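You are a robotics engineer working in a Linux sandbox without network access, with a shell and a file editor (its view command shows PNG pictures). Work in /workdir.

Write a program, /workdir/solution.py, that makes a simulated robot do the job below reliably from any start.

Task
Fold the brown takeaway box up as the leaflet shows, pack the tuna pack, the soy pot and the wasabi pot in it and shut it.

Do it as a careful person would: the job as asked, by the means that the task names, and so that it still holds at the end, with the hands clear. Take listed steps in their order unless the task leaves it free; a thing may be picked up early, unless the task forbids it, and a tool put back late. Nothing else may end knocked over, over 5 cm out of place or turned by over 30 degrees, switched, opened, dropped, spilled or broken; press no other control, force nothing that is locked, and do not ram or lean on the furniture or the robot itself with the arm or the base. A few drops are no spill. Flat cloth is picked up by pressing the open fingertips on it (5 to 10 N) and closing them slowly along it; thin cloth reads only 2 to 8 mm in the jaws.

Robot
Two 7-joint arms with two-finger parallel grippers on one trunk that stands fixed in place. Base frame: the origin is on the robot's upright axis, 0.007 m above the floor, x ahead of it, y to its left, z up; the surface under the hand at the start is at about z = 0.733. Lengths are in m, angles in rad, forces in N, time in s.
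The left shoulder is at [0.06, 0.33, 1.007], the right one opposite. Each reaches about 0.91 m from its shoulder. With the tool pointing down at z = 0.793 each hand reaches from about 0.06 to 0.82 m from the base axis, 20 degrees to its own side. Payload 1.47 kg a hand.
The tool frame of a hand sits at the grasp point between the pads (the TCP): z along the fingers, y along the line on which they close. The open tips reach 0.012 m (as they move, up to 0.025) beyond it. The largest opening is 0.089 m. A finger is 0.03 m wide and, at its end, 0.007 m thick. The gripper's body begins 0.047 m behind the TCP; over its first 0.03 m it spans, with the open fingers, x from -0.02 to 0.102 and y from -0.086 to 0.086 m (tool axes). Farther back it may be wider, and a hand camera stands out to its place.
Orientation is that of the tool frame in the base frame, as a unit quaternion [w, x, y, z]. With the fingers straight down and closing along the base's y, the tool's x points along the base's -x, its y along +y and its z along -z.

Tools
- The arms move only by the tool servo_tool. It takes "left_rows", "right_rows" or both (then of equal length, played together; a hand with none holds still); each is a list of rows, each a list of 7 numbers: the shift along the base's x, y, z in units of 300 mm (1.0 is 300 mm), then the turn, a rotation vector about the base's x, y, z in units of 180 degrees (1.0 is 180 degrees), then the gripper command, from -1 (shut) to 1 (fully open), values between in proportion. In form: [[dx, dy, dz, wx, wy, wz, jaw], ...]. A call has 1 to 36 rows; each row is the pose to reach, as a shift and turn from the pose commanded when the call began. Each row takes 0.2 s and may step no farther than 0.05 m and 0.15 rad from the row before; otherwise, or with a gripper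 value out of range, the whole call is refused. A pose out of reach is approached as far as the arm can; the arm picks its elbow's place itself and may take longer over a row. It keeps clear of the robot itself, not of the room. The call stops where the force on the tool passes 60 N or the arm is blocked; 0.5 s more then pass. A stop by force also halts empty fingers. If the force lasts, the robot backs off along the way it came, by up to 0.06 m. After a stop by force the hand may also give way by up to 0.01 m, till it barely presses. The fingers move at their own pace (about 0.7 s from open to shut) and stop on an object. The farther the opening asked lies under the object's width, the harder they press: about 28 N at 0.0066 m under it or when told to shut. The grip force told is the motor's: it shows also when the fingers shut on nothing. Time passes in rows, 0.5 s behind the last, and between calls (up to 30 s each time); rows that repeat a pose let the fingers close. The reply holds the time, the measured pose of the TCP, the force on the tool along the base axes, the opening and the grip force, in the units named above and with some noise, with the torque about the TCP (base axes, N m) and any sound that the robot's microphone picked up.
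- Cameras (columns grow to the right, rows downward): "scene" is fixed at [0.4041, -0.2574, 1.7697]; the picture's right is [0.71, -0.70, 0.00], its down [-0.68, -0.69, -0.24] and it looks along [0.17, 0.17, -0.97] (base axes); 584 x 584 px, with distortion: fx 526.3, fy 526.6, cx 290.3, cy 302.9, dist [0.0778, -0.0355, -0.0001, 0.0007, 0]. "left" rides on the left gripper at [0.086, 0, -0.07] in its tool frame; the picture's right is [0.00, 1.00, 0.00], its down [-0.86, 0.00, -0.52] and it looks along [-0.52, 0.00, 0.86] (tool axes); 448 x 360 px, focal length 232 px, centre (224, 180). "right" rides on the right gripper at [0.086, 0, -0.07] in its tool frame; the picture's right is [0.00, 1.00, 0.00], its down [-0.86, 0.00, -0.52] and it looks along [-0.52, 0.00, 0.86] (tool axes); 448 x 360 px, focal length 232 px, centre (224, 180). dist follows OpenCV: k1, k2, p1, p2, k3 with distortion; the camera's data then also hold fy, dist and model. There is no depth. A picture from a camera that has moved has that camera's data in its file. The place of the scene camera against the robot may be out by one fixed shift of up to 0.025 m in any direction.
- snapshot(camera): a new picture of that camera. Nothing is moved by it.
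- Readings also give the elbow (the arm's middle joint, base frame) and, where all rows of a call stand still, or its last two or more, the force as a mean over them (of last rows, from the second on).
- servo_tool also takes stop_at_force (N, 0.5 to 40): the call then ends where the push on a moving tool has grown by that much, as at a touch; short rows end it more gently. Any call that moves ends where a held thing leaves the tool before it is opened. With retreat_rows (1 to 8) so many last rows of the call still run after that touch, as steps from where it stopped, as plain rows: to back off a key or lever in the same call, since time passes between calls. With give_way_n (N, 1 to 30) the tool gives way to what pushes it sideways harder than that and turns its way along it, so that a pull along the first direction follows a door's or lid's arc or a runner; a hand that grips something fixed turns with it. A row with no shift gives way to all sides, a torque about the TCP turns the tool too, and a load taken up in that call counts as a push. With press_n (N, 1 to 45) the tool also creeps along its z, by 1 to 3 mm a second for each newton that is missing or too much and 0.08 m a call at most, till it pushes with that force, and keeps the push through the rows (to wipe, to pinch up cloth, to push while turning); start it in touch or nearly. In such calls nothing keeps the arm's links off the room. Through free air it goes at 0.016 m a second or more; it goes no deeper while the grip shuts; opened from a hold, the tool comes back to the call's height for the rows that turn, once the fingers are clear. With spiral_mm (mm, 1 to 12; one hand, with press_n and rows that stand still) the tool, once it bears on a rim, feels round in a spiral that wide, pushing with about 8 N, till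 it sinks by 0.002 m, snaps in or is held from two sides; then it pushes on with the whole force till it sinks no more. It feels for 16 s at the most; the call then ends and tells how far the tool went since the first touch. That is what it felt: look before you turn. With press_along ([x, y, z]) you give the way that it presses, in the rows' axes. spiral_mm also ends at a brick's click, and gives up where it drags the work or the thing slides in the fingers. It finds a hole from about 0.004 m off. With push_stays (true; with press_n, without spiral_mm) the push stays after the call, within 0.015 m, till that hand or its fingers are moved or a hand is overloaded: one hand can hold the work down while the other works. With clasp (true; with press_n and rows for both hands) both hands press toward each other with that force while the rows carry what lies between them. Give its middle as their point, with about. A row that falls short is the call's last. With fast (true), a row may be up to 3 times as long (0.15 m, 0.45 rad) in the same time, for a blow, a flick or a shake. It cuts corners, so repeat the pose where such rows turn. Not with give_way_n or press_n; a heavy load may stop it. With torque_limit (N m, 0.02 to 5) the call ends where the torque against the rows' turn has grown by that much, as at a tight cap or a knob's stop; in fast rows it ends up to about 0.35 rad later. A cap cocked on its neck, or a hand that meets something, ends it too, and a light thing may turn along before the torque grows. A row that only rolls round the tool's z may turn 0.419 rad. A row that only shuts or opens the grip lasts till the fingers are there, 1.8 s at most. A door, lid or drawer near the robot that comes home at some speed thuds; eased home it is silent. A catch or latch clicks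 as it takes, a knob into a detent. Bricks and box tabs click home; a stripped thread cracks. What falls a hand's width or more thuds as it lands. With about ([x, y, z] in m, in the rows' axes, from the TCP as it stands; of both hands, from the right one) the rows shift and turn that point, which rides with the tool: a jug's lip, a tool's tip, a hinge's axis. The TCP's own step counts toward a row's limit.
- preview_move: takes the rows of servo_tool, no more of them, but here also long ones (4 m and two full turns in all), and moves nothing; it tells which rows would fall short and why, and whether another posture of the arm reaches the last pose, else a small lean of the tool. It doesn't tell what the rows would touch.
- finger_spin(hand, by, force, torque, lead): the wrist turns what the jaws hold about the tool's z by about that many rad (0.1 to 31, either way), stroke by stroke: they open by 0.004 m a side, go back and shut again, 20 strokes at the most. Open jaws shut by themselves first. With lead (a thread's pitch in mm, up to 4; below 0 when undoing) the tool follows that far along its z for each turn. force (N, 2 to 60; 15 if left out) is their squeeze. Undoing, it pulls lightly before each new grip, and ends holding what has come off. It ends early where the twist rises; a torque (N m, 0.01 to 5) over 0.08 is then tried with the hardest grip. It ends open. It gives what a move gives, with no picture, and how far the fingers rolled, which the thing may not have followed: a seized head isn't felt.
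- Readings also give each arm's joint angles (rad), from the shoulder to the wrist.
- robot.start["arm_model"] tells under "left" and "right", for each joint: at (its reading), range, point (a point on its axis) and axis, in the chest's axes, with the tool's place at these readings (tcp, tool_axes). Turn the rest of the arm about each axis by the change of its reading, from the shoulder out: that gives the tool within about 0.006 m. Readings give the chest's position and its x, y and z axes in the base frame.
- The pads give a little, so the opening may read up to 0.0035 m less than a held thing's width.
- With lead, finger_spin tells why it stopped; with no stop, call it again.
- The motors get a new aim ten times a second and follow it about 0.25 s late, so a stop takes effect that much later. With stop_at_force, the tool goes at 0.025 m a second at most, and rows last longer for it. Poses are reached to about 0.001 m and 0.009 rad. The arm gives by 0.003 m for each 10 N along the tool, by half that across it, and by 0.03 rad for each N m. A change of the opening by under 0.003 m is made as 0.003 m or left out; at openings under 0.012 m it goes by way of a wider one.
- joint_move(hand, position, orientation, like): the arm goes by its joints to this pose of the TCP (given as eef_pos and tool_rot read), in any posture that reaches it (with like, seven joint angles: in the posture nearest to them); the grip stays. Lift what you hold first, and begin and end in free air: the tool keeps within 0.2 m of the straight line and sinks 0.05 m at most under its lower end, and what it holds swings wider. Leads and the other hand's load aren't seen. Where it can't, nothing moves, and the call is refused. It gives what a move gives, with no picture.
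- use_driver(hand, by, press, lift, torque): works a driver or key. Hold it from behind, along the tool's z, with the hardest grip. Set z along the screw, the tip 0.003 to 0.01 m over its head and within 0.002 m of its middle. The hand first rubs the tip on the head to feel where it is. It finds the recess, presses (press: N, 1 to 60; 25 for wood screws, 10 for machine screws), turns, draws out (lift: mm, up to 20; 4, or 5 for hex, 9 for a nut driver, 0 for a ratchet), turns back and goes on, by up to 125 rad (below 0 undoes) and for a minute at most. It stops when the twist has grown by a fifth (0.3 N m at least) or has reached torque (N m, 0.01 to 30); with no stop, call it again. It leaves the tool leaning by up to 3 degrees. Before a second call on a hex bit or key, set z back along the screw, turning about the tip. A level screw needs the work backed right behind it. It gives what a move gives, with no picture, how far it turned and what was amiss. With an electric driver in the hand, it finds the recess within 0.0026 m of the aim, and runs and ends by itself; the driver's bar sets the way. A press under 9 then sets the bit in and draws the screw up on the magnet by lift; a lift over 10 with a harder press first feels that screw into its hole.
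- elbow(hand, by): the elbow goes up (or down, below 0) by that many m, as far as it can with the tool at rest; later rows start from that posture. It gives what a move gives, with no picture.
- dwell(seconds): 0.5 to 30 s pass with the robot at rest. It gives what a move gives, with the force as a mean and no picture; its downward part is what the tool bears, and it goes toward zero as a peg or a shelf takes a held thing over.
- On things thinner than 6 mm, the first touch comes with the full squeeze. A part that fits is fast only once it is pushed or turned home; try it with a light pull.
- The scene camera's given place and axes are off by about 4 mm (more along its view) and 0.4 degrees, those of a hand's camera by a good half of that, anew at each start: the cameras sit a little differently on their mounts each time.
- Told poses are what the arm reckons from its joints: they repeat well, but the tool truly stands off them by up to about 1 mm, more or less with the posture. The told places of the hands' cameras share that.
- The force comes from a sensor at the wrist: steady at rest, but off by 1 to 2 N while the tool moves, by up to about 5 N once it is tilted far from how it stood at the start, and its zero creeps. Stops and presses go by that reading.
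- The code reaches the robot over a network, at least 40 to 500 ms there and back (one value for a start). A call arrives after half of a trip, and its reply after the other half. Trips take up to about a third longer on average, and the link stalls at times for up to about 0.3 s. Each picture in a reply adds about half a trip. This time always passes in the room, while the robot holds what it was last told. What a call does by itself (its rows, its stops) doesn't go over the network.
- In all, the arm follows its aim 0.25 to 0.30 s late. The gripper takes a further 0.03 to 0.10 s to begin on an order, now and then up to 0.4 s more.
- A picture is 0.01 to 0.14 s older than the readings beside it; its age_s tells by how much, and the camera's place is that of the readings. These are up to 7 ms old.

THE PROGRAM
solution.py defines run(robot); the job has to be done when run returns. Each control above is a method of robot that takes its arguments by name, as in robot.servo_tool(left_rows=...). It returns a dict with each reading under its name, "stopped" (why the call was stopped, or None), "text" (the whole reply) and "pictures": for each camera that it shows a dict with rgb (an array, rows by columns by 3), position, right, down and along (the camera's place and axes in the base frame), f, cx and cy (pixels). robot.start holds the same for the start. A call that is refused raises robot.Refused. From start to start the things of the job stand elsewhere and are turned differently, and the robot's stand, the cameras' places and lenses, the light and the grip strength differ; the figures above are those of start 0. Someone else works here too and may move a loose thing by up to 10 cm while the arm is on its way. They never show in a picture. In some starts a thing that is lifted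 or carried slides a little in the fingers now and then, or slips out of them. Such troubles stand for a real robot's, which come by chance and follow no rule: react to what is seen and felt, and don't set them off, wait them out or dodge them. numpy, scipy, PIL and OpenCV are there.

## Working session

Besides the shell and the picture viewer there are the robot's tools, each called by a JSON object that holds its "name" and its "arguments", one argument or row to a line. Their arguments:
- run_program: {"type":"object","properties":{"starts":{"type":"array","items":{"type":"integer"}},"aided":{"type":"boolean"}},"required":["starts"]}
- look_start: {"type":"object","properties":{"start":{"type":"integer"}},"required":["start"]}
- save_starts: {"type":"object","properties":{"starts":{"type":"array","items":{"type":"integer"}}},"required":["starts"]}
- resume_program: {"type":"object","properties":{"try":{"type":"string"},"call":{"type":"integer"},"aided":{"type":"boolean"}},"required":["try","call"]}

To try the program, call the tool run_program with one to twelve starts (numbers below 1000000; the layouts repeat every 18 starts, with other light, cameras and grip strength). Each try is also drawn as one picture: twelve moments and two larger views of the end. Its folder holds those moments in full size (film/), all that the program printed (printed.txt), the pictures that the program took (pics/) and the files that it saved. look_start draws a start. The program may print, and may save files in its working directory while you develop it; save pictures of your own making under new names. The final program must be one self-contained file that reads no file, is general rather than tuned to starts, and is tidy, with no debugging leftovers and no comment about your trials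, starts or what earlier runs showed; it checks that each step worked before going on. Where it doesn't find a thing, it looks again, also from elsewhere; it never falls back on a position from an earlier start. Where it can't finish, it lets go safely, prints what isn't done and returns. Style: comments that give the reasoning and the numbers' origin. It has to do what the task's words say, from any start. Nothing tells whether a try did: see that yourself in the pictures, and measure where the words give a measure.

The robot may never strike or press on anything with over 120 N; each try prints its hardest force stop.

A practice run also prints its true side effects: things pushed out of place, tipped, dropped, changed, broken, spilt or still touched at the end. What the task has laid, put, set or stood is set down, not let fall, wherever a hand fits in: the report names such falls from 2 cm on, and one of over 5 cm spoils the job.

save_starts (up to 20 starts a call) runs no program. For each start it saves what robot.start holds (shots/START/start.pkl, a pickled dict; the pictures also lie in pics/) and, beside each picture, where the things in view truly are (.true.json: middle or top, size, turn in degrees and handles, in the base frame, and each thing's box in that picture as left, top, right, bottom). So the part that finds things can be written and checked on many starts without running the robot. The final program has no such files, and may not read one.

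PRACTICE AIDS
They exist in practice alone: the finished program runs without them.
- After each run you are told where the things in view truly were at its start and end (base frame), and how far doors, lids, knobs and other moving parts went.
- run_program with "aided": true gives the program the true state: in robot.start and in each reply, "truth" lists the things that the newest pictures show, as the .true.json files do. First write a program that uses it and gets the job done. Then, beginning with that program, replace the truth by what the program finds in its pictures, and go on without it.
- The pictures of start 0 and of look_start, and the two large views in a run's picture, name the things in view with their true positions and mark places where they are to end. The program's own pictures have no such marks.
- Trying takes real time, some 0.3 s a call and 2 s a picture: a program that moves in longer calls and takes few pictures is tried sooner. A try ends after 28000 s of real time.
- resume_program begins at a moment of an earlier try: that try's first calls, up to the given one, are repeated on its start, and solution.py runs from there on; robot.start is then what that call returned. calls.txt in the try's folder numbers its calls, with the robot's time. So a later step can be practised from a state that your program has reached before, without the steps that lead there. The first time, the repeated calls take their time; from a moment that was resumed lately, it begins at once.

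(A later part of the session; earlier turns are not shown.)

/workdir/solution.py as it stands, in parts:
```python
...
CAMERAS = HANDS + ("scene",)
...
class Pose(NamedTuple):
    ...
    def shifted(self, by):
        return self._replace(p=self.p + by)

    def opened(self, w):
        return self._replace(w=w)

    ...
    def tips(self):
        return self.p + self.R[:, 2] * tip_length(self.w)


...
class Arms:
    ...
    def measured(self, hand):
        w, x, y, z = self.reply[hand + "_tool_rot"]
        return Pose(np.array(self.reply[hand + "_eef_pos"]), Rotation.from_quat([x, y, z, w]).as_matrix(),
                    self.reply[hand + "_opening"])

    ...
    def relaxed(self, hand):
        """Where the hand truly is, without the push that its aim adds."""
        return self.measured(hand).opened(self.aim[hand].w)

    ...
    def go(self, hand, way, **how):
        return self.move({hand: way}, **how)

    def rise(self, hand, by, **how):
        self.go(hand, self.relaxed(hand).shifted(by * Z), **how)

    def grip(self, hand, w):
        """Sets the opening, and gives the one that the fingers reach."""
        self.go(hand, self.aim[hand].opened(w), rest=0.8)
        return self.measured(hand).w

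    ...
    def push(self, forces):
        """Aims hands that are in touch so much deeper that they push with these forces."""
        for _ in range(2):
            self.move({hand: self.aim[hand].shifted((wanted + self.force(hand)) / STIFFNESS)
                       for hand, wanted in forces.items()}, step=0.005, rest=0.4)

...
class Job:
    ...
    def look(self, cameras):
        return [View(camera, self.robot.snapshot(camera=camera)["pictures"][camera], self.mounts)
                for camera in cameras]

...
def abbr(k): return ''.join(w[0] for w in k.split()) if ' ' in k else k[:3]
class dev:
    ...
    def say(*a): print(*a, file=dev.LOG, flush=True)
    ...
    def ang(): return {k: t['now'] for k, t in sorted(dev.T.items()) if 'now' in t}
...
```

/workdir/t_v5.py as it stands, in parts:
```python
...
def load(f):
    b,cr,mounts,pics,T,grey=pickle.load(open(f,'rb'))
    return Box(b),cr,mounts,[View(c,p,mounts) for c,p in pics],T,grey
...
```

```bash
cd /workdir && ./L; ls runs/076*/pics | head -60
```

```text
runs/076_start113
== raise_front call 207 t 406
209 front 90 L e(1,0,0) F(0.0,1.3,0.5) box(1.2,-2.6,-0.8,-0.2) fbe=81 ffe=88 fs=82 fro=83 inn=7 lid=-2 nbe=80 nfe=88 ns=83 top=8
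       {'ffe': 88.3, 'fs': 82.0, 'fro': 83.3, 'inn': 6.9, 'nfe': 88.4, 'ns': 82.8, 'top': 7.7}
210 over L e(1,0,3) F(-0.8,2.2,3.4) box(1.2,-2.6,-0.8,-0.2) ffe=99 fro=92 inn=13 nfe=100 top=46
       {'ffe': 99.3, 'fs': 81.8, 'fro': 91.5, 'inn': 13.1, 'nfe': 100.5, 'ns': 82.6, 'top': 46.3}
213 flat L e(2,-4,14) F(-3.2,2.3,19.8) box(1.2,-2.6,-0.8,-0.2) fs=84 top=64
       {'ffe': 99.6, 'fs': 84.1, 'fro': 91.2, 'inn': 12.5, 'nfe': 99.8, 'ns': 84.1, 'top': 63.8}
216 rest box(1.2,-2.6,-0.8,-0.2) ffe=83 fro=52 inn=2 nfe=83 ns=84 top=34
       {'ffe': 82.9, 'fs': 84.3, 'fro': 51.6, 'inn': 1.5, 'nfe': 82.9, 'ns': 84.3, 'top': 34.0}
219 after box(1.2,-2.6,-0.8,-0.2) 
       {'ffe': 82.9, 'fs': 84.3, 'fro': 51.6, 'inn': 1.5, 'nfe': 82.9, 'ns': 84.3, 'top': 34.0}
== lock_front call 219 t 428
223 roll L e(1,-3,4) F(0.1,-1.9,3.3) w27.5 box(1.2,-2.6,-0.8,-0.2) ffe=90 fs=90 fro=89 inn=56 nfe=90 ns=90 top=97
       {'ffe': 89.6, 'fs': 90.1, 'fro': 89.2, 'inn': 55.5, 'nfe': 89.6, 'ns': 90.1, 'top': 97.1}
226 squeeze L e(1,-3,7) F(-1.3,-2.6,7.9) w22.7 box(1.2,-2.6,-0.8,-0.2) inn=63
       {'ffe': 89.6, 'fs': 90.1, 'fro': 88.9, 'inn': 62.6, 'nfe': 89.6, 'ns': 90.1, 'top': 96.7}
229 squeeze L e(1,-6,7) F(-0.1,-5.3,7.3) w21.5 box(1.2,-2.6,-0.8,-0.2) inn=69 top=92 23.6
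       {'ffe': 89.5, 'fs': 90.0, 'fro': 88.8, 'inn': 69.1, 'nfe': 89.6, 'ns': 90.0, 'top': 92.2}
   ! 230 ['held r 1
233 free L e(2,-3,8) F(0.2,-0.3,10.3) w19.2 box(2.2,-1.7,-0.8,-0.2) inn=80 top=85
       {'ffe': 89.5, 'fs': 90.0, 'fro': 88.7, 'inn': 80.5, 'nfe': 89.6, 'ns': 90.0, 'top': 84.6}
   ! 234 ['fingers rolled: -0.105', 'strokes: 1']
235 squeeze 45 L e(1,-0,3) F(0.6,1.3,7.8) w9.2 box(2.2,-2.7,-0.8,-0.2) inn=108 top=72
       {'ffe': 89.6, 'fs': 89.4, 'fro': 89.9, 'inn': 108.5, 'nfe': 89.6, 'ns': 89.7, 'top': 71.7}
240 after box(1.2,-1.7,-0.8,-0.2) inn=102 top=76
       {'ffe': 89.6, 'fs': 89.4, 'fro': 89.6, 'inn': 102.5, 'nfe': 89.6, 'ns': 89.6, 'top': 76.4}
== seat_tabs call 240 t 460
   ! 242 ['heard: click, click']
247 seat L e(7,-7,25) F(1.4,-0.8,33.3) box(1.1,-0.8,-0.8,-0.2) inn=87 top=92
       {'ffe': 89.7, 'fs': 89.5, 'fro': 90.2, 'inn': 87.3, 'nfe': 89.6, 'ns': 89.6, 'top': 91.9}
251 after box(-1.9,3.2,-0.8,-0.2) 
       {'ffe': 89.6, 'fs': 89.5, 'fro': 89.5, 'inn': 87.3, 'nfe': 89.6, 'ns': 89.6, 'top': 91.9}
== bring_box_near call 251 t 473
247_scene.json
247_scene.png
252_scene.json
252_scene.png
253_right.json
253_right.png
255_scene.json
255_scene.png
256_right.json
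256_right.png
257_left.json
257_left.png
258_right.json
258_right.png
259_scene.json
259_scene.png
262_scene.json
262_scene.png
263_right.json
263_right.png
265_scene.json
265_scene.png
266_right.json
266_right.png
268_scene.json
268_scene.png
269_right.json
269_right.png
272_scene.json
272_scene.png
273_right.json
273_right.png
278_left.json
278_left.png
279_right.json
279_right.png
280_scene.json
280_scene.png
286_scene.json
286_scene.png
287_right.json
287_right.png
289_left.json
289_left.png
290_right.json
290_right.png
291_scene.json
291_scene.png
```

```bash
cd /workdir && sed -n 205,226p runs/065_start113/calls.txt | cut -c1-200; ./mk bring_box_near 065_start113 seat_tabs && cat >> solution.py <<'EOF'
def attempt(self, step):
    try:
        self.look(CAMERAS); dev.log("before"); step(); self.look(CAMERAS); dev.log("after"); return True
    except Trouble as t:
        self.look(CAMERAS); dev.log(f"TROUBLE {t}", "both"); return False
Job.attempt = attempt
_log = dev.log
def log(tag, *a):
    if tag in ("flat","rest","roll", "squeeze", "free", "seat"): dev.job.look(["scene", "right"])
    _log(tag, *a); dev.say('      ', {abbr(k): round(v,1) for k, v in dev.ang().items() if k in ('front','top','inner','near side','far side','near front ear','far front ear')})
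dev.log = log
EOF
```

```text
205 402.9 s snapshot
206 403.3 s snapshot
207 403.7 s snapshot
208 406.8 s servo_tool
209 413.4 s servo_tool
210 416.5 s servo_tool
211 423.6 s servo_tool
212 426.4 s servo_tool
213 428.7 s servo_tool
214 434.5 s servo_tool
215 435.9 s servo_tool
216 437.3 s servo_tool
217 439.1 s servo_tool
218 440.5 s servo_tool
219 443.3 s servo_tool
220 445.0 s servo_tool
221 446.4 s servo_tool
222 449.0 s servo_tool
223 450.4 s servo_tool
224 452.5 s servo_tool
225 454.1 s servo_tool
226 455.5 s servo_tool
/workdir/runs/065_start113 call 220
```

{"name": "resume_program", "arguments": {
  "try": "065_start113",
  "call": 220,
  "aided": true
}}

```text
start 113: the program ran to its end; ended at 474 s after 22 calls; force stops 0; side effects: none; picture: runs/077_start113/film.png
truly, at the start (base frame, m): brown takeaway box middle [0.553, -0.114, 0.751], turned -152.0 degrees; tuna pack middle [0.662, 0.31, 0.763], turned 132.0 degrees; brown takeaway box inside top [0.554, -0.115, 0.753], turned -152.0 degrees; soy pot middle [0.609, 0.262, 0.763], turned 132.0 degrees; wasabi pot middle [0.554, 0.212, 0.763], turned 132.0 degrees; grinder nut middle [0.519, 0.488, 0.903], turned -83.0 degrees; grinder head middle [0.519, 0.488, 0.875], turned -83.0 degrees; brown takeaway box right side middle [0.454, -0.167, 0.751], turned to 0.0 degrees (shut 90.0, open 0.0); grinder barrel middle [0.519, 0.488, 0.816], turned -83.0 degrees; brown takeaway box right front ear middle [0.399, -0.064, 0.751], turned to -0.0 degrees (shut 90.0, open 0.0); brown takeaway box right back ear middle [0.51, -0.27, 0.751], turned to 0.1 degrees (shut 90.0, open 0.0); order tray middle [0.609, 0.262, 0.753], turned 132.0 degrees; grinder foot middle [0.519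, 0.488, 0.827], turned -83.0 degrees; brown takeaway box front wall middle [0.497, -0.011, 0.751], turned to 0.1 degrees (shut 90.0, open 0.0); brown takeaway box back wall middle [0.609, -0.217, 0.751], turned to 0.0 degrees (shut 90.0, open 0.0); brown takeaway box wall top middle [0.483, 0.015, 0.751], turned to 0.0 degrees (shut 90.0, open 0.0)
truly, at the end (base frame, m): brown takeaway box middle [0.505, -0.16, 0.751], turned 180.0 degrees; tuna pack middle [0.662, 0.31, 0.763], turned 132.0 degrees; brown takeaway box inside top [0.505, -0.161, 0.753], turned 180.0 degrees; soy pot middle [0.609, 0.262, 0.763], turned 132.0 degrees; wasabi pot middle [0.554, 0.212, 0.763], turned 132.0 degrees; brown takeaway box inner wall middle [0.505, -0.059, 0.812], turned to 40.8 degrees (shut 90.0, open 0.0); brown takeaway box wall top middle [0.505, -0.038, 0.795], turned to 52.4 degrees (shut 90.0, open 0.0); brown takeaway box right back ear middle [0.445, -0.253, 0.778], turned to 80.1 degrees (shut 90.0, open 0.0); brown takeaway box front wall middle [0.505, -0.052, 0.771], turned to 52.0 degrees (shut 90.0, open 0.0); brown takeaway box left back ear middle [0.565, -0.253, 0.778], turned to 80.2 degrees (shut 90.0, open 0.0); brown takeaway box right side middle [0.417, -0.16, 0.777], turned to 87.3 degrees (shut 90.0, open 0.0); brown takeaway box back wall middle [0.505, -0.277, 0.752], turned to 1.3 degrees (shut 90.0, open 0.0); brown takeaway box right front ear middle [0.446, -0.069, 0.778], turned to 85.2 degrees (shut 90.0, open 0.0); brown takeaway box left front ear middle [0.564, -0.069, 0.778], turned to 84.9 degrees (shut 90.0, open 0.0); brown takeaway box left side middle [0.593, -0.16, 0.777], turned to 86.8 degrees (shut 90.0, open 0.0); brown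 takeaway box lid middle [0.505, -0.389, 0.752], turned to -1.4 degrees (shut 90.0, open 0.0)
truly, parts that move: brown takeaway box right side turns from 90 (shut) to 0 (open) degrees: 0 at the start, 0 to 90.5 on the way, 87.3 at the end; brown takeaway box right front ear turns from 90 (shut) to 0 (open) degrees: -0 at the start, -0 to 101.4 on the way, 85.2 at the end; brown takeaway box right back ear turns from 90 (shut) to 0 (open) degrees: 0.1 at the start, 0.1 to 80.5 on the way, 80.1 at the end; brown takeaway box front wall turns from 90 (shut) to 0 (open) degrees: 0.1 at the start, 0.1 to 91.6 on the way, 52 at the end; brown takeaway box back wall turns from 90 (shut) to 0 (open) degrees: 0 at the start, 0 to 1.5 on the way, 1.3 at the end; brown takeaway box wall top turns from 90 (shut) to 0 (open) degrees: 0 at the start, 0 to 96.7 on the way, 52.4 at the end; brown takeaway box left back ear turns from 90 (shut) to 0 (open) degrees: 80.6 at the start, 80.2 to 80.6 on the way, 80.2 at the end; brown takeaway box left side turns from 90 (shut) to 0 (open) degrees: 86.9 at the start, 81.8 to 90.6 on the way, 86.8 at the end
Not done: raising and locking the front wall; folding the back wall, the wings and the flap; packing the tuna pack; packing the soy pot; packing the wasabi pot; shutting the lid
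```

```bash
cd /workdir && ./L; ls runs/077*/pics | grep png | tr '\n' ' '; cat mont.py
```

```text
runs/077_start113
== seat_tabs call 220 t 446
223 before box(3.2,-8.6,-0.8,-0.2) fbe=80 ffe=85 fs=87 fro=52 inn=41 nbe=80 nfe=85 ns=87 top=52
       {'ffe': 84.9, 'fs': 86.8, 'fro': 52.0, 'inn': 40.8, 'nfe': 85.2, 'ns': 87.3, 'top': 52.4}
230 seat L e(6,-7,24) F(-0.8,0.9,33.5) box(3.5,-7.3,-0.8,-0.2) ffe=88 fs=90 inn=50 nfe=88 ns=90 top=70
       {'ffe': 87.7, 'fs': 90.5, 'fro': 51.8, 'inn': 50.0, 'nfe': 87.7, 'ns': 90.5, 'top': 69.6}
238 seat L e(8,-9,32) F(-1.3,0.8,42.1) box(3.4,-5.2,-0.8,-0.2) ffe=90 lid=-2 nfe=90
       {'ffe': 90.1, 'fs': 90.6, 'fro': 53.1, 'inn': 51.0, 'nfe': 90.3, 'ns': 90.5, 'top': 68.5}
242 TROUBLE the tabs did not click into their slots L e(0,-0,0) F(-0.3,-0.2,0.1) R e(1,-0,-0) F(0.0,0.9,0.1) w59.2 box(3.4,-5.2,-0.8,-0.2) ffe=85 fs=87 inn=41 nfe=85 ns=87 top=52
       {'ffe': 84.9, 'fs': 86.8, 'fro': 52.0, 'inn': 40.8, 'nfe': 85.2, 'ns': 87.3, 'top': 52.4}
== failed call 242 t 472
264_left.png 265_right.png 266_scene.png 272_scene.png 273_right.png 280_scene.png 281_right.png 283_left.png 284_right.png 285_scene.png import sys,glob
from PIL import Image,ImageDraw
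out,cols,scale=sys.argv[1],int(sys.argv[2]),float(sys.argv[3]); fs=sys.argv[4:]
ims=[Image.open(f).convert('RGB') for f in fs]
ims=[i.resize((int(i.width*scale),int(i.height*scale)),Image.LANCZOS) for i in ims]
w=max(i.width for i in ims);h=max(i.height for i in ims)
W=Image.new('RGB',(w*cols,h*((len(ims)+cols-1)//cols)))
for k,(i,f) in enumerate(zip(ims,fs)):
    i=i.point(lambda v:int(255*(v/255)**0.75))
    ImageDraw.Draw(i).text((3,3),'/'.join(f.split('/')[-3::2]),fill=(255,255,0))
    W.paste(i,((k%cols)*w,(k//cols)*h))
W.save(out)
```

```bash
cd /workdir && ./mk bring_box_near 065_start113 seat_tabs && cat >> solution.py <<'EOF'
_log = dev.log
def log(tag, *a):
    dev.job.look(["scene", "right"])
    _log(tag, *a); dev.say('      ', {abbr(k): round(v,1) for k, v in dev.ang().items() if k in ('front','top','inner')})
dev.log = log
_seat = Job.seat_tabs
def seat_tabs(self):
    arms = self.arms
    arms.aim = {"left": arms.measured("left").opened(0).shifted(np.array([-0.001, 0.001, -0.002])), "right": arms.measured("right").opened(0.06)}
    arms.told = dict(arms.aim)
    dev.log("pinching", "left")
    for f in (15, 25, 35, 45):
        arms.push({"left": -f * Z})
        dev.log(f"down {f}", "left", arms.measured("left").tips()[2] - self.box["z"])
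    arms.go("left", arms.relaxed("left"), step=0.005)
    dev.log("relaxed", "left")
    arms.grip("left", 0.03)
    dev.log("open", "left")
    arms.rise("left", 0.07)
    dev.log("up", "left")
    _seat(self)
Job.seat_tabs = seat_tabs
def attempt(self, step):
    try:
        step(); return True
    except Trouble as t:
        dev.log(f"TROUBLE {t}", "both"); return False
Job.attempt = attempt
EOF
```

```text
/workdir/runs/065_start113 call 220
```

{"name": "resume_program", "arguments": {
  "try": "065_start113",
  "call": 218,
  "aided": true
}}

```text
start 113: the program ran to its end; ended at 481 s after 35 calls; force stops 0; side effects: none; picture: runs/078_start113/film.png
truly, at the start (base frame, m): brown takeaway box middle [0.553, -0.114, 0.751], turned -152.0 degrees; tuna pack middle [0.662, 0.31, 0.763], turned 132.0 degrees; brown takeaway box inside top [0.554, -0.115, 0.753], turned -152.0 degrees; soy pot middle [0.609, 0.262, 0.763], turned 132.0 degrees; wasabi pot middle [0.554, 0.212, 0.763], turned 132.0 degrees; grinder nut middle [0.519, 0.488, 0.903], turned -83.0 degrees; grinder head middle [0.519, 0.488, 0.875], turned -83.0 degrees; brown takeaway box right side middle [0.454, -0.167, 0.751], turned to 0.0 degrees (shut 90.0, open 0.0); grinder barrel middle [0.519, 0.488, 0.816], turned -83.0 degrees; brown takeaway box right front ear middle [0.399, -0.064, 0.751], turned to -0.0 degrees (shut 90.0, open 0.0); brown takeaway box right back ear middle [0.51, -0.27, 0.751], turned to 0.1 degrees (shut 90.0, open 0.0); order tray middle [0.609, 0.262, 0.753], turned 132.0 degrees; grinder foot middle [0.519, 0.488, 0.827], turned -83.0 degrees; brown takeaway box front wall middle [0.497, -0.011, 0.751], turned to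 0.1 degrees (shut 90.0, open 0.0); brown takeaway box back wall middle [0.609, -0.217, 0.751], turned to 0.0 degrees (shut 90.0, open 0.0); brown takeaway box wall top middle [0.483, 0.015, 0.751], turned to 0.0 degrees (shut 90.0, open 0.0)
truly, at the end (base frame, m): brown takeaway box middle [0.5, -0.16, 0.751], turned -180.0 degrees; tuna pack middle [0.662, 0.31, 0.763], turned 132.0 degrees; brown takeaway box inside top [0.5, -0.162, 0.753], turned -180.0 degrees; soy pot middle [0.609, 0.262, 0.763], turned 132.0 degrees; wasabi pot middle [0.554, 0.212, 0.763], turned 132.0 degrees; brown takeaway box wall top middle [0.5, -0.072, 0.802], turned to 89.1 degrees (shut 90.0, open 0.0); brown takeaway box front wall middle [0.5, -0.068, 0.777], turned to 89.4 degrees (shut 90.0, open 0.0); brown takeaway box inner wall middle [0.5, -0.076, 0.777], turned to 90.1 degrees (shut 90.0, open 0.0); brown takeaway box right back ear middle [0.442, -0.254, 0.777], turned to 80.3 degrees (shut 90.0, open 0.0); brown takeaway box left back ear middle [0.559, -0.253, 0.777], turned to 80.4 degrees (shut 90.0, open 0.0); brown takeaway box back wall middle [0.501, -0.278, 0.752], turned to 1.2 degrees (shut 90.0, open 0.0); brown takeaway box right front ear middle [0.443, -0.072, 0.777], turned to 89.6 degrees (shut 90.0, open 0.0); brown takeaway box left front ear middle [0.557, -0.072, 0.777], turned to 89.6 degrees (shut 90.0, open 0.0); brown takeaway box right side middle [0.414, -0.161, 0.777], turned to 89.8 degrees (shut 90.0, open 0.0); brown takeaway box left side middle [0.587, -0.16, 0.777], turned to 89.7 degrees (shut 90.0, open 0.0); brown takeaway box lid middle [0.501, -0.39, 0.752], turned to -1.5 degrees (shut 90.0, open 0.0)
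truly, parts that move: brown takeaway box right side turns from 90 (shut) to 0 (open) degrees: 0 at the start, 0 to 90 on the way, 89.8 at the end; brown takeaway box right front ear turns from 90 (shut) to 0 (open) degrees: -0 at the start, -0 to 101.4 on the way, 89.6 at the end; brown takeaway box right back ear turns from 90 (shut) to 0 (open) degrees: 0.1 at the start, 0.1 to 80.5 on the way, 80.3 at the end; brown takeaway box front wall turns from 90 (shut) to 0 (open) degrees: 0.1 at the start, 0.1 to 91.6 on the way, 89.4 at the end; brown takeaway box back wall turns from 90 (shut) to 0 (open) degrees: 0 at the start, 0 to 1.5 on the way, 1.2 at the end; brown takeaway box wall top turns from 90 (shut) to 0 (open) degrees: 0 at the start, 0 to 96.7 on the way, 89.1 at the end; brown takeaway box left back ear turns from 90 (shut) to 0 (open) degrees: 80.6 at the start, 80.4 to 80.6 on the way, 80.4 at the end; brown takeaway box left side turns from 90 (shut) to 0 (open) degrees: 86.9 at the start, 81.8 to 90 on the way, 89.7 at the end
The box is folded, packed and shut.
```

```bash
cd /workdir && ./L
```

```text
runs/078_start113
== seat_tabs call 220 t 442
222 pinching L e(1,-1,2) F(0.6,0.1,2.9) w19.5 box(2.2,-2.7,-0.8,-0.2) fbe=80 ffe=90 fs=90 fro=89 inn=79 lid=-2 nbe=80 nfe=90 ns=90 top=86
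       {'fro': 88.7, 'inn': 78.8, 'top': 85.7}
226 down 15 L e(3,-4,9) F(0.7,-0.2,12.8) w18.5 box(2.2,-2.7,-0.8,-0.2) inn=84 top=82 0.01609388067615436
       {'fro': 88.7, 'inn': 83.8, 'top': 82.4}
230 down 25 L e(5,-6,16) F(0.5,-0.8,21.3) w18.0 box(2.2,-2.7,-0.8,-0.2) inn=86 0.01600289426289292
       {'fro': 88.8, 'inn': 85.7, 'top': 81.1}
234 down 35 L e(7,-8,22) F(-0.5,0.8,29.2) w18.7 box(2.2,-2.7,-0.8,-0.2) inn=88 top=80 0.00971338068240779
       {'fro': 88.8, 'inn': 88.0, 'top': 79.7}
238 down 45 L e(8,-9,30) F(-4.2,4.4,42.9) w16.5 box(2.2,-3.6,-0.8,-0.2) inn=100 top=73 0.0015136579606311873
       {'fro': 89.2, 'inn': 99.5, 'top': 72.8}
241 relaxed L e(1,-0,1) F(-0.3,0.7,3.3) w9.2 box(3.2,-6.6,2.2,-0.2,tilt 2) inn=110 top=70
       {'fro': 90.0, 'inn': 109.9, 'top': 70.2}
244 open L e(1,-0,0) F(-0.4,0.3,1.9) w30.5 box(3.2,-8.6,-0.8,-0.2) inn=105 top=74
       {'fro': 89.7, 'inn': 104.9, 'top': 74.0}
247 up L e(0,-0,0) F(-0.3,0.0,0.1) w30.5 box(3.2,-8.6,-0.8,-0.2) 
       {'fro': 89.7, 'inn': 104.7, 'top': 74.2}
   ! 251 ['heard: click, click']
254 seat L e(5,-6,26) F(-6.3,5.6,37.2) box(3.4,-11.9,-0.8,-0.2) fro=90 inn=90 top=89
       {'fro': 90.5, 'inn': 90.2, 'top': 89.0}
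== bring_box_near call 255 t 481
```

```bash
cd /workdir && cat > t_tr.py <<'EOF'
import pickle,sys,numpy as np,glob
np.set_printoptions(precision=4,suppress=True)
for d in sys.argv[3:]:
    tr=pickle.load(open(f'{d}/trace.pkl','rb'))
    a=pickle.load(open(f'{d}/state_{sys.argv[1]}.pkl','rb')); 
    z=a[1]['box']['z']; print(d)
    for n,r,ang in tr:
        if a[0]<n<=a[0]+int(sys.argv[2]):
            print(n, r['t'], np.round((np.array(r['left_eef_pos'])-[a[1]['box']['x'],a[1]['box']['y'],z])*1000,1), r['left_ft_force'], r['left_ft_torque'], r['left_opening'], r['left_finger_force'])
EOF
python3 t_tr.py lock_front 14 runs/065_start113 runs/065_start108; N=06[345] ./L lock_front 'roll L\|squeeze\|free\|heard' 90 | head -150
```

```text
runs/065_start113
213 428.7 [ -0.6 178.7  75.1] [0.0, 0.1, 0.1] [0.01, 0.02, 0.0] 0.0545 0.1
214 434.5 [ 1.  77.6 42.7] [0.3, -2.1, 2.9] [-0.11, 0.02, 0.01] 0.0285 0.5
215 435.9 [ 0.8 81.1 38.7] [0.4, -1.7, 2.6] [-0.11, 0.0, -0.03] 0.0195 2.5
216 437.3 [ 0.6 85.6 35.5] [0.6, -0.7, 3.0] [-0.02, 0.08, -0.07] 0.0092 27.8
217 439.1 [ 0.1 86.3 35.5] [-0.2, 0.3, 0.9] [-0.03, -0.09, -0.02] 0.0092 27.9
218 440.5 [ 0.9 85.7 35.4] [-1.5, 1.8, 7.0] [0.04, 0.03, 0.0] 0.0092 28.2
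219 443.3 [-0.2 85.8 33.6] [-0.2, 0.0, 0.4] [-0.04, 0.01, -0.01] 0.0307 0.5
220 445.0 [ -0.7  85.7 103.3] [-0.1, 0.0, -0.1] [-0.01, -0.01, 0.0] 0.03 0.0
221 446.4 [-0.4 87.3 90.4] [-0.1, 0.5, 0.1] [-0.08, 0.0, 0.01] 0.0 21.8
222 449.0 [-0.5 87.1 80.1] [0.1, 0.2, 0.7] [-0.01, 0.03, 0.02] 0.0 22.3
223 450.4 [-0.3 86.7 80. ] [0.1, -0.1, 2.1] [-0.06, 0.02, 0.02] 0.0 22.2
224 452.5 [ 1.1 83.6 76.9] [-7.6, 6.4, 31.3] [0.06, 0.37, -0.04] 0.0 22.0
225 454.1 [ 1.  83.6 76.9] [-1.1, 1.6, 34.0] [-0.09, 0.31, 0.01] 0.0 22.2
226 455.5 [  0.9  83.9 107.3] [0.0, 0.1, 0.1] [-0.03, 0.0, 0.01] 0.0 22.1
runs/065_start108
211 379.7 [  2.1 179.6  75.7] [-0.9, 0.3, -1.4] [-0.2, -0.08, 0.11] 0.0549 0.0
212 385.9 [ 1.9 78.2 43.7] [0.2, -0.6, 1.4] [-0.04, 0.07, 0.05] 0.0291 2.1
213 387.2 [ 2.  79.3 41.5] [0.7, -1.1, 4.7] [-0.07, 0.04, 0.01] 0.0285 0.4
214 388.4 [ 1.9 81.4 40.6] [-0.7, 0.3, 9.1] [-0.04, 0.11, 0.02] 0.0232 7.4
215 390.1 [ 2.2 85.3 40.8] [-3.2, 3.6, 11.4] [-0.44, 0.22, -0.06] 0.0164 25.0
216 391.5 [ 3.6 85.3 40.7] [0.5, 0.5, 1.4] [0.01, 0.13, 0.0] 0.0124 13.8
217 392.7 [ 3.  84.3 40.2] [1.4, 1.2, 8.8] [0.08, 0.14, -0.02] 0.0093 18.6
218 395.2 [ 2.7 84.3 40.2] [0.2, -0.2, 0.3] [0.02, 0.03, 0.01] 0.0304 0.1
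219 396.3 [  1.8  83.4 109.6] [0.2, -0.2, 0.6] [0.03, 0.04, 0.01] 0.0304 0.1
220 397.5 [ 0.2 86.7 91.1] [0.4, -0.1, 0.1] [0.02, 0.07, 0.01] 0.0 19.5
221 400.2 [ 0.3 86.  79.3] [0.7, -0.3, 1.1] [0.03, 0.09, 0.02] 0.0 20.3
222 401.2 [ 0.6 87.5 79. ] [0.2, -0.3, 2.2] [0.03, 0.06, 0.02] 0.0 20.1
223 403.2 [ 3.3 83.2 78.1] [-4.0, 4.4, 27.9] [0.06, 0.41, -0.04] 0.0 21.9
224 404.6 [ 3.2 83.3 78. ] [-2.0, 3.1, 35.2] [0.01, 0.55, -0.06] 0.0 21.7
runs/063_start1
212 roll L e(-0,-1,1) F(0.0,-1.9,0.0) w28.8 box(-0.6,-1.8,-0.5,-0.0) ffe=90 fs=90 fro=89 i
213 squeeze L e(-0,-3,4) F(-2.0,-2.7,4.2) w23.1 box(-0.6,-1.8,-0.5,-0.0) inn=63
214 squeeze L e(-0,-4,5) F(-2.3,-3.9,5.0) w20.4 box(-0.6,-1.8,-0.5,-0.0) inn=78 top=86 24.
216 free L e(1,-1,4) F(-0.9,1.5,6.7) w9.2 box(0.5,-3.8,-0.5,-0.0) fs=88 inn=108 top=72
   ! 220 ['heard: click, click']
runs/063_start10
215 roll L e(1,-1,2) F(-0.1,-0.9,3.6) w28.5 box(-1.1,-0.0,-0.5,0.0) ffe=90 fs=90 fro=90 in
216 squeeze L e(1,-1,4) F(-1.1,1.9,7.8) w22.8 box(-1.1,-0.0,-0.5,0.0) inn=65 top=95
217 squeeze L e(2,1,5) F(-1.4,4.4,9.6) w9.5 box(-0.1,-1.0,-0.5,0.0) fs=89 inn=108 ns=88 to
219 free L e(1,-1,4) F(0.4,0.2,5.8) w9.1 box(-0.1,-3.0,-0.5,0.0) 
   ! 223 ['heard: click, click']
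runs/063_start11
212 roll L e(1,-1,3) F(0.6,-2.1,3.9) w27.5 box(0.7,-1.4,0.5,-0.3) ffe=91 fro=90 inn=56 nfe
213 squeeze L e(1,-2,6) F(-0.6,-1.3,8.2) w22.7 box(0.7,-0.4,0.5,-0.3) fro=89 inn=63
214 squeeze L e(1,-1,7) F(-1.4,0.6,10.8) w15.9 box(0.7,-0.4,0.5,-0.3) inn=94 top=76 21.9
216 free L e(2,-2,7) F(0.4,0.7,9.1) w9.2 box(1.6,-4.4,0.5,-0.3) inn=109 top=71
   ! 220 ['heard: click, click']
runs/063_start12
215 roll L e(1,-0,2) F(-0.6,-1.1,4.0) w28.0 box(0.2,0.2,-0.1,0.0) ffe=90 fs=90 fro=90 inn=
216 squeeze L e(1,-1,5) F(-3.0,1.0,10.4) w23.2 box(0.2,0.2,-0.1,0.0) inn=63
217 squeeze L e(1,-4,6) F(-1.8,-2.3,10.8) w22.4 box(0.2,0.2,-0.1,0.0) inn=67 top=94 18.3
219 free L e(2,-3,6) F(-1.1,-1.3,7.2) w22.0 box(1.2,1.2,-0.1,0.0) inn=68
221 squeeze 45 L e(2,-1,6) F(-0.1,0.3,11.6) w19.2 box(3.2,1.2,-0.1,1.0) inn=85 top=82
223 squeeze 60 L e(1,-2,6) F(-0.5,-1.3,7.7) w9.6 box(3.2,-3.8,-0.1,1.0) inn=109 lid=-2 top
   ! 229 ['heard: click, click']
runs/063_start13
213 roll L e(0,-0,1) F(0.6,-0.6,3.9) w28.1 box(-1.2,-1.3,-0.8,0.2) ffe=90 fs=90 fro=89 inn
214 squeeze L e(1,-2,4) F(-0.6,0.4,7.5) w22.9 box(-1.2,-1.3,-0.8,0.2) inn=68
215 squeeze L e(1,-4,5) F(0.0,-3.0,7.9) w21.5 box(-1.2,-1.3,-0.8,0.2) inn=74 top=89 22.8
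217 free L e(1,-2,5) F(-0.6,1.4,7.8) w19.7 box(-0.2,-0.3,-0.8,0.2) inn=81 top=84
219 squeeze 45 L e(2,0,5) F(-0.8,1.9,9.6) w15.7 box(2.8,-0.3,-0.8,2.2) inn=98 top=73
221 squeeze 60 L e(0,-1,4) F(-1.5,2.3,8.9) w9.3 box(-1.2,-4.3,-0.8,0.2) inn=110 top=71
   ! 227 ['heard: click, click']
runs/063_start14
213 roll L e(1,-1,2) F(-0.5,-1.4,5.3) w28.1 box(0.2,-0.9,0.1,-0.4) ffe=90 fro=90 inn=55 nf
214 squeeze L e(1,-2,5) F(-0.7,-1.2,9.6) w23.0 box(0.2,-0.9,0.1,-0.4) fro=89 inn=63
215 squeeze L e(1,-3,6) F(-2.3,-0.8,11.8) w18.7 box(0.3,0.1,0.1,-0.4) inn=84 top=83 21.8
217 free L e(2,-2,6) F(-1.9,1.9,9.5) w16.8 box(0.2,-0.9,0.1,-0.4) inn=91 top=78
   ! 219 ['heard: click, click']
219 squeeze 45 L e(2,-2,4) F(0.5,0.9,8.8) w9.7 box(1.2,-3.9,0.1,0.6) inn=100 top=80
runs/063_start17
262 roll L e(0,-1,2) F(-0.3,-1.8,3.2) w28.0 box(0.5,-1.9,-0.2,-0.6) ffe=90 fs=90 fro=89 in
263 squeeze L e(0,-3,5) F(-0.2,-3.9,4.7) w23.2 box(0.5,-1.9,-0.2,-0.6) inn=63
264 squeeze L e(0,-4,6) F(-0.5,-4.8,5.4) w20.5 box(0.5,-1.9,-0.2,-0.6) inn=77 top=87 24.9
266 free L e(1,-3,6) F(-1.4,-1.0,6.4) w18.7 box(0.5,-0.9,-0.2,-0.6) inn=84 top=83
268 squeeze 45 L e(2,-0,5) F(-1.6,1.8,6.1) w9.5 box(3.5,-2.9,-0.2,1.4) inn=101 top=79
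   ! 272 ['heard: click, click']
runs/063_start2
215 roll L e(1,-2,4) F(-0.3,-1.5,2.4) w26.8 box(-0.7,-1.3,-0.1,-0.3) ffe=91 fs=90 fro=90 i
216 squeeze L e(1,-2,7) F(-1.1,-0.8,6.4) w22.8 box(-0.7,-1.3,-0.1,-0.3) inn=62
217 squeeze L e(1,-5,7) F(0.3,-4.9,6.3) w22.0 box(-0.7,-1.3,-0.1,-0.3) fro=89 inn=64 top=9
219 free L e(1,-3,7) F(-1.6,1.4,8.9) w21.6 box(-0.7,-0.3,-0.1,-0.3) inn=68 top=93
221 squeeze 45 L e(2,1,3) F(-1.2,3.5,6.6) w16.4 box(0.2,1.7,-0.1,0.7) inn=96 top=75
223 squeeze 60 L e(-0,-1,3) F(-1.0,0.7,2.6) w9.6 box(-1.7,-4.3,-0.1,0.7) inn=103 top=77
   ! 227 ['heard: click, click']
runs/063_start4
runs/063_start6
236 roll L e(1,-1,3) F(0.1,-3.1,3.3) w28.1 box(-0.2,-0.3,-0.3,-0.3) ffe=90 fs=90 fro=90 in
237 squeeze L e(1,-2,6) F(-1.5,-2.4,8.3) w22.6 box(-0.2,-0.3,-0.3,-0.3) inn=62
238 squeeze L e(1,2,6) F(-2.6,3.1,11.1) w9.4 box(-0.2,-0.3,-0.3,-0.3) inn=109 top=71 20.1
240 free L e(2,-1,6) F(-1.7,0.2,8.4) w9.4 box(0.9,-3.3,-0.3,-0.3) 
   ! 244 ['heard: click, click']
runs/063_start8
213 roll L e(0,-1,3) F(-1.7,-1.8,4.6) w26.9 box(0.7,-1.1,0.2,-0.4) ffe=90 fs=90 fro=90 inn
214 squeeze L e(0,-2,5) F(-2.1,-1.5,7.2) w22.8 box(0.7,-1.1,0.2,-0.4) inn=64
215 squeeze L e(1,-4,6) F(-2.7,-1.4,8.0) w20.4 box(0.7,-1.1,0.2,-0.4) inn=76 top=88 25.9
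217 free L e(1,-3,7) F(0.6,0.1,8.3) w18.9 box(1.7,-1.1,0.2,0.6) inn=84 top=82
   ! 219 ['heard: click, click']
219 squeeze 45 L e(1,-2,6) F(0.2,-0.9,6.4) w9.5 box(1.6,-4.1,0.2,0.6) inn=100 top=81
runs/063_start9
213 roll L e(2,0,2) F(1.3,-0.9,4.9) w29.5 box(-0.6,0.6,-0.1,0.2) ffe=90 fs=90 fro=90 inn=5
214 squeeze L e(2,-1,5) F(1.1,-2.8,7.6) w23.9 box(-0.6,0.6,-0.1,0.2) inn=62
215 squeeze L e(2,-3,6) F(1.6,-4.6,7.1) w22.9 box(-0.6,0.6,-0.1,0.2) fro=89 inn=65 top=95 
217 free L e(1,-2,5) F(0.7,0.5,5.7) w22.0 box(-1.6,1.6,-0.1,0.2) inn=69 top=93
219 squeeze 45 L e(1,-1,5) F(0.9,1.6,10.2) w18.3 box(2.4,0.7,-0.1,2.2) inn=89 top=79
221 squeeze 60 L e(1,-2,4) F(1.6,-1.2,4.8) w9.3 box(-1.6,-4.4,-0.1,0.2) inn=102
   ! 225 ['heard: click, click']
runs/064_start10
214 roll L e(-0,-2,3) F(1.2,-2.2,3.5) w28.5 box(-0.6,-1.0,-0.5,0.7) ffe=90 fs=90 fro=90 in
215 squeeze L e(-0,-3,6) F(-0.9,-0.8,8.0) w23.2 box(-0.6,-1.0,-0.5,0.7) fro=89 inn=63 top=
216 squeeze L e(0,0,6) F(-3.8,4.3,10.4) w9.1 box(0.4,-1.0,-0.5,-0.3) inn=109 top=72 18.3
218 free L e(2,-1,6) F(1.1,0.4,7.5) w9.1 box(1.4,-3.0,-0.5,-0.3) 
   ! 222 ['heard: click, click']
runs/064_start15
213 roll L e(2,-1,2) F(1.2,-0.6,4.1) w27.2 box(0.0,-0.2,0.4,0.0) ffe=90 fro=90 inn=55 nfe=
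214 squeeze L e(1,-1,5) F(-0.4,1.0,8.7) w23.2 box(0.0,-0.2,0.4,0.0) fro=89 inn=63
215 squeeze L e(1,-2,6) F(-2.4,2.5,10.0) w18.8 box(1.0,-0.2,0.4,0.0) inn=83 top=83 25.7
217 free L e(1,-2,6) F(1.3,-0.7,8.2) w11.2 box(1.0,-4.2,0.4,0.0) inn=107 top=70
   ! 221 ['heard: click, click']
runs/064_start16
212 roll L e(0,-1,2) F(0.5,-2.2,3.2) w28.5 box(0.3,-0.9,0.2,0.5) ffe=91 fs=90 fro=90 inn=5
213 squeeze L e(0,-2,5) F(-0.9,-1.4,8.1) w23.7 box(0.3,-0.9,0.2,0.5) inn=62
214 squeeze L e(0,-5,6) F(-0.5,-4.4,7.2) w22.4 box(0.3,-0.9,0.2,0.5) inn=66 top=94 23.8
216 free L e(1,-3,6) F(-2.9,1.2,10.4) w21.1 box(1.3,-0.9,0.2,-0.5) inn=74 top=89
218 squeeze 45 L e(1,-0,4) F(0.1,1.6,5.7) w9.3 box(2.3,-1.9,0.2,0.5) inn=110 top=71
   ! 222 ['heard: click, click']
runs/064_start17
212 roll L e(1,-1,3) F(-1.0,-2.2,3.9) w28.0 box(0.3,-1.5,-0.2,-0.4) ffe=90 fs=90 fro=89 in
213 squeeze L e(1,-3,6) F(-0.6,-3.8,6.6) w23.2 box(0.3,-1.5,-0.2,-0.4) inn=63
214 squeeze L e(1,-4,6) F(-0.7,-4.6,7.6) w20.0 box(0.3,-1.5,-0.2,-0.4) inn=77 top=87 24.3
216 free L e(1,-3,6) F(-0.6,-2.0,6.3) w18.5 box(0.3,-1.5,-0.2,-0.4) inn=84 lid=-2 top=82
218 squeeze 45 L e(1,-1,6) F(-2.6,0.8,6.7) w9.5 box(2.3,-3.4,-0.2,0.6) inn=110 top=71
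   ! 222 ['heard: click, click']
runs/064_start21
213 roll L e(1,-2,3) F(-0.7,-1.6,3.8) w28.4 box(1.3,-0.5,0.5,0.0) ffe=90 fro=90 inn=54 nfe
214 squeeze L e(1,-2,6) F(-1.6,0.0,7.3) w22.9 box(1.3,-0.5,0.5,0.0) fro=89 inn=63 top=96
215 squeeze L e(2,1,6) F(-3.9,5.8,10.2) w9.6 box(1.3,-0.5,0.5,-1.0) inn=109 ns=88 top=71 1
217 free L e(2,-1,6) F(0.7,1.0,7.0) w9.3 box(2.2,-2.5,0.5,0.0) 
   ! 221 ['heard: click, click']
runs/064_start25
214 roll L e(-0,-2,4) F(-0.8,-3.6,2.3) w28.7 box(0.2,-1.8,-0.6,-0.5) ffe=92 fs=90 fro=90 i
215 squeeze L e(-0,-3,7) F(-1.8,-3.1,5.3) w23.8 box(0.2,-1.8,-0.6,-0.5) ffe=90 inn=61 nfe=
216 squeeze L e(0,-5,8) F(0.3,-6.7,4.4) w22.1 box(0.2,-1.8,-0.6,-0.5) fro=89 inn=65 top=95
218 free L e(1,-4,8) F(-0.7,-2.7,7.5) w20.8 box(2.2,-0.8,-0.6,-0.5) inn=72 top=90
220 squeeze 45 L e(1,-0,4) F(-0.8,0.5,5.2) w9.2 box(2.2,-2.8,-0.6,0.5) inn=109 top=71
   ! 224 ['heard: click, click']
runs/064_start35
213 roll L e(1,-1,5) F(-2.3,0.3,4.6) w26.9 box(-0.7,-0.5,-0.3,-0.2) ffe=90 fro=90 inn=55 n
214 squeeze L e(1,-1,9) F(-5.0,2.4,11.3) w22.1 box(-0.7,-0.5,-0.3,-0.2) inn=63
215 squeeze L e(1,-4,9) F(-3.2,-1.0,11.0) w20.7 box(-0.7,-0.5,-0.3,-0.2) inn=69 top=92 23.
217 free L e(2,-3,9) F(0.8,0.2,10.4) w18.5 box(-0.7,-1.5,-0.3,-0.2) inn=81 top=84
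219 squeeze 45 L e(4,-0,9) F(-1.7,3.5,14.8) w15.1 box(3.3,-0.6,-0.3,0.8) inn=96 top=74
221 squeeze 60 L e(3,-0,7) F(1.3,0.1,7.5) w9.5 box(0.3,-2.5,-0.3,-0.2) inn=101 lid=-2 top=
   ! 225 ['heard: click, click']
runs/064_start4
217 roll L e(2,1,5) F(-1.9,1.1,4.2) w28.4 box(1.0,1.1,-0.0,-0.3) ffe=90 fro=89 inn=53 nfe=
218 squeeze L e(3,0,8) F(-3.2,4.1,9.4) w22.4 box(1.0,1.1,-0.0,-0.3) inn=62
219 squeeze L e(3,-2,8) F(-2.5,1.6,10.0) w21.1 box(1.0,1.1,-0.0,-0.3) inn=68 top=93 22.9
221 free L e(3,-2,9) F(0.7,1.4,10.6) w19.1 box(2.0,-0.9,-0.0,-0.3) inn=78 top=87
223 squeeze 45 L e(2,-2,8) F(-1.2,2.3,9.6) w13.2 box(2.0,-2.9,-0.0,0.7) inn=103 top=71
225 squeeze 60 L e(2,-2,8) F(-0.9,1.3,10.0) w9.6 box(1.9,-3.9,-0.0,0.7) top=78
   ! 229 ['heard: click, click']
runs/065_start1000
213 roll L e(0,-0,0) F(0.3,-1.4,2.2) w28.4  
214 squeeze L e(0,-2,4) F(-1.4,-1.5,6.6) w23.6  
215 squeeze L e(1,1,4) F(-2.2,2.4,7.8) w9.2   27.4
217 free L e(1,-1,4) F(0.4,1.1,5.8) w9.2  
   ! 221 ['heard: click, click']
runs/065_start1001
212 roll L e(0,-2,4) F(0.3,-1.7,4.0) w28.1  
213 squeeze L e(0,-3,7) F(-1.1,-1.7,7.9) w22.9  
214 squeeze L e(0,-3,8) F(-1.9,-0.4,8.3) w18.5   21.5
216 free L e(1,-3,8) F(0.0,-0.7,8.7) w9.2  
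   ! 220 ['heard: click, click']
runs/065_start108
213 roll L e(1,-1,3) F(1.2,-0.8,6.0) w28.5  
214 squeeze L e(1,-2,6) F(-0.2,0.6,10.4) w23.2  
215 squeeze L e(2,-1,7) F(-2.7,3.9,12.7) w16.4   25.0
217 free L e(2,-2,6) F(1.9,1.5,10.1) w9.3  
```

```bash
cd /workdir && ls runs/065_start113/film; ls runs/065_start113 | tr '\n' ' '; N=06[345] ./L raise_front '^[0-9]* flat' 130 | grep -v '^runs' | cut -c1-130; N=065_start113 ./L right_sides | head -8
```

```text
00_0s.png
01_43s.png
02_69s.png
03_115s.png
04_187s.png
05_253s.png
06_303s.png
07_382s.png
08_449s.png
09_517s.png
10_554s.png
11_598s.png
calls.txt film film.png log.txt look024.pkl look036.pkl look065.pkl look081.pkl look104.pkl look120.pkl look130.pkl look137.pkl look144.pkl look156.pkl look163.pkl look170.pkl look176.pkl look197.pkl look207.pkl look242.pkl look250.pkl look272.pkl look296.pkl look320.pkl pics printed.txt solution.py state_calibrate.pkl state_crease_front.pkl state_failed.pkl state_fold_back_ears.pkl state_fold_far_side.pkl state_fold_front_ears.pkl state_fold_near_side.pkl state_lock_front.pkl state_place_blank.pkl state_raise_front.pkl state_right_sides.pkl state_seat_tabs.pkl state_survey.pkl trace.pkl 209 flat L e(1,-5,12) F(-2.0,-1.5,14.5) box(-0.6,-1.8,-0.5,-0.0) fs=85 inn=19 ns=85 top=67
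211 flat L e(0,-4,9) F(-1.5,-0.3,11.4) box(-1.1,-1.0,-0.5,0.0) ffe=89 fs=90 fro=85 inn=9 nfe=89 ns=90 top=94
209 flat L e(1,-4,9) F(-0.7,-0.7,10.1) box(0.7,-2.4,0.5,-0.3) ffe=92 fs=90 fro=87 inn=8 nfe=92 ns=90 top=92
211 flat L e(1,-5,8) F(-1.1,-3.1,11.6) box(0.2,-0.8,-0.1,0.0) ffe=89 fs=87 fro=85 inn=34 nfe=89 ns=87 top=77
209 flat L e(1,-5,11) F(-1.2,-1.0,11.7) box(-1.2,-1.3,-0.8,0.2) ffe=92 fs=87 fro=86 inn=16 nfe=91 ns=87 top=80
209 flat L e(-0,-3,9) F(-3.8,1.4,17.1) box(0.2,-0.9,0.1,-0.4) ffe=89 fs=90 fro=80 inn=10 nfe=89 ns=90 top=94
259 flat L e(1,-4,10) F(-1.7,-0.3,10.5) box(0.5,-1.9,-0.2,-0.6) ffe=93 fs=89 fro=87 inn=8 nfe=93 ns=89 top=90
212 flat L e(1,-4,13) F(-3.6,2.0,17.7) box(-0.7,-1.3,-0.1,-0.3) fs=84 inn=15 top=65
232 flat L e(1,-4,8) F(-2.4,-0.9,9.0) box(-0.2,-1.3,-0.3,-0.3) ffe=91 fs=90 fro=86 inn=9 nfe=91 ns=90 top=94
209 flat L e(0,-4,9) F(-1.0,-0.5,10.0) box(0.6,-2.1,0.2,-0.4) ffe=90 fs=90 fro=85 inn=9 nfe=90 ns=90 top=92
209 flat L e(0,-4,10) F(-0.9,-1.3,11.7) box(-0.6,0.6,-0.1,0.2) ffe=91 fs=88 fro=85 inn=12 nfe=91 ns=88 top=86
211 flat L e(0,-3,9) F(-0.7,-0.5,10.6) box(-0.6,-2.0,-0.5,0.7) ffe=91 fs=90 fro=86 inn=8 nfe=91 ns=90 top=94
209 flat L e(1,-4,9) F(-0.8,0.5,10.9) box(0.0,-1.2,0.4,0.0) ffe=89 fs=90 fro=82 inn=10 nfe=89 ns=90 top=94
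209 flat L e(0,-6,9) F(-1.3,-3.9,11.6) box(0.3,-0.9,0.2,0.5) ffe=89 fs=87 fro=84 inn=37 nfe=89 ns=87 top=72
209 flat L e(1,-4,10) F(-1.5,-0.9,10.6) box(0.3,-2.5,-0.2,-0.4) ffe=94 fs=89 fro=87 inn=8 nfe=93 ns=89 top=90
209 flat L e(0,-3,10) F(-1.4,-0.3,9.6) box(1.3,-1.5,0.5,0.0) ffe=90 fs=90 fro=85 inn=9 nfe=90 ns=90 top=94
211 flat L e(2,-4,15) F(-3.1,1.4,16.8) box(0.2,-1.8,-0.6,-0.5) top=64
209 flat L e(1,-4,8) F(-0.4,-0.1,9.7) box(-0.7,-1.5,-0.3,-0.2) ffe=89 fs=90 fro=86 inn=9 nfe=89 ns=90 top=95
213 flat L e(1,-3,9) F(-1.0,-0.3,9.8) box(-0.0,-1.8,-0.0,-0.3) ffe=89 fs=90 fro=85 inn=8 nfe=89 ns=90 top=95
209 flat L e(1,-4,9) F(-0.7,-0.1,9.2)  
209 flat L e(0,-4,10) F(-1.0,0.1,10.2)  
209 flat L e(1,-3,9) F(-1.0,-0.1,10.5)  
209 flat L e(2,-3,10) F(-0.2,0.4,9.8)  
211 flat L e(2,-5,14) F(-3.5,1.9,19.8)  
209 flat L e(1,-4,13) F(-1.4,1.0,15.1)  
211 flat L e(1,-3,9) F(0.0,-0.4,9.4)  
209 flat L e(0,-3,9) F(-3.2,0.4,13.1)  
209 flat L e(1,-4,10) F(-1.1,-0.5,9.8)  
209 flat L e(0,-4,8) F(-1.0,-1.0,9.5)  
runs/065_start113
== right_sides call 197 t 381
199 nudge L e(2,1,0) F(3.7,-0.6,0.1)  
202 nudge L e(-2,-0,-0) F(-3.1,0.1,0.1)  
207  LOC (0.498,-0.147,0.2)  q0.66 ns:89/-99 fs:87/-99 fro:9/-99
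== raise_front call 207 t 402
209 front 90 L e(0,-1,-0) F(-0.4,1.2,0.4)  
210 over L e(1,-0,2) F(-1.4,2.3,3.1)  
```

```bash
cd /workdir && python3 -c "
from PIL import Image
i=Image.open('runs/065_start113/film/08_449s.png'); print(i.size); i.resize((i.width*2,i.height*2),Image.LANCZOS).save('v/f113.png')"
```

```text
(640, 400)
```

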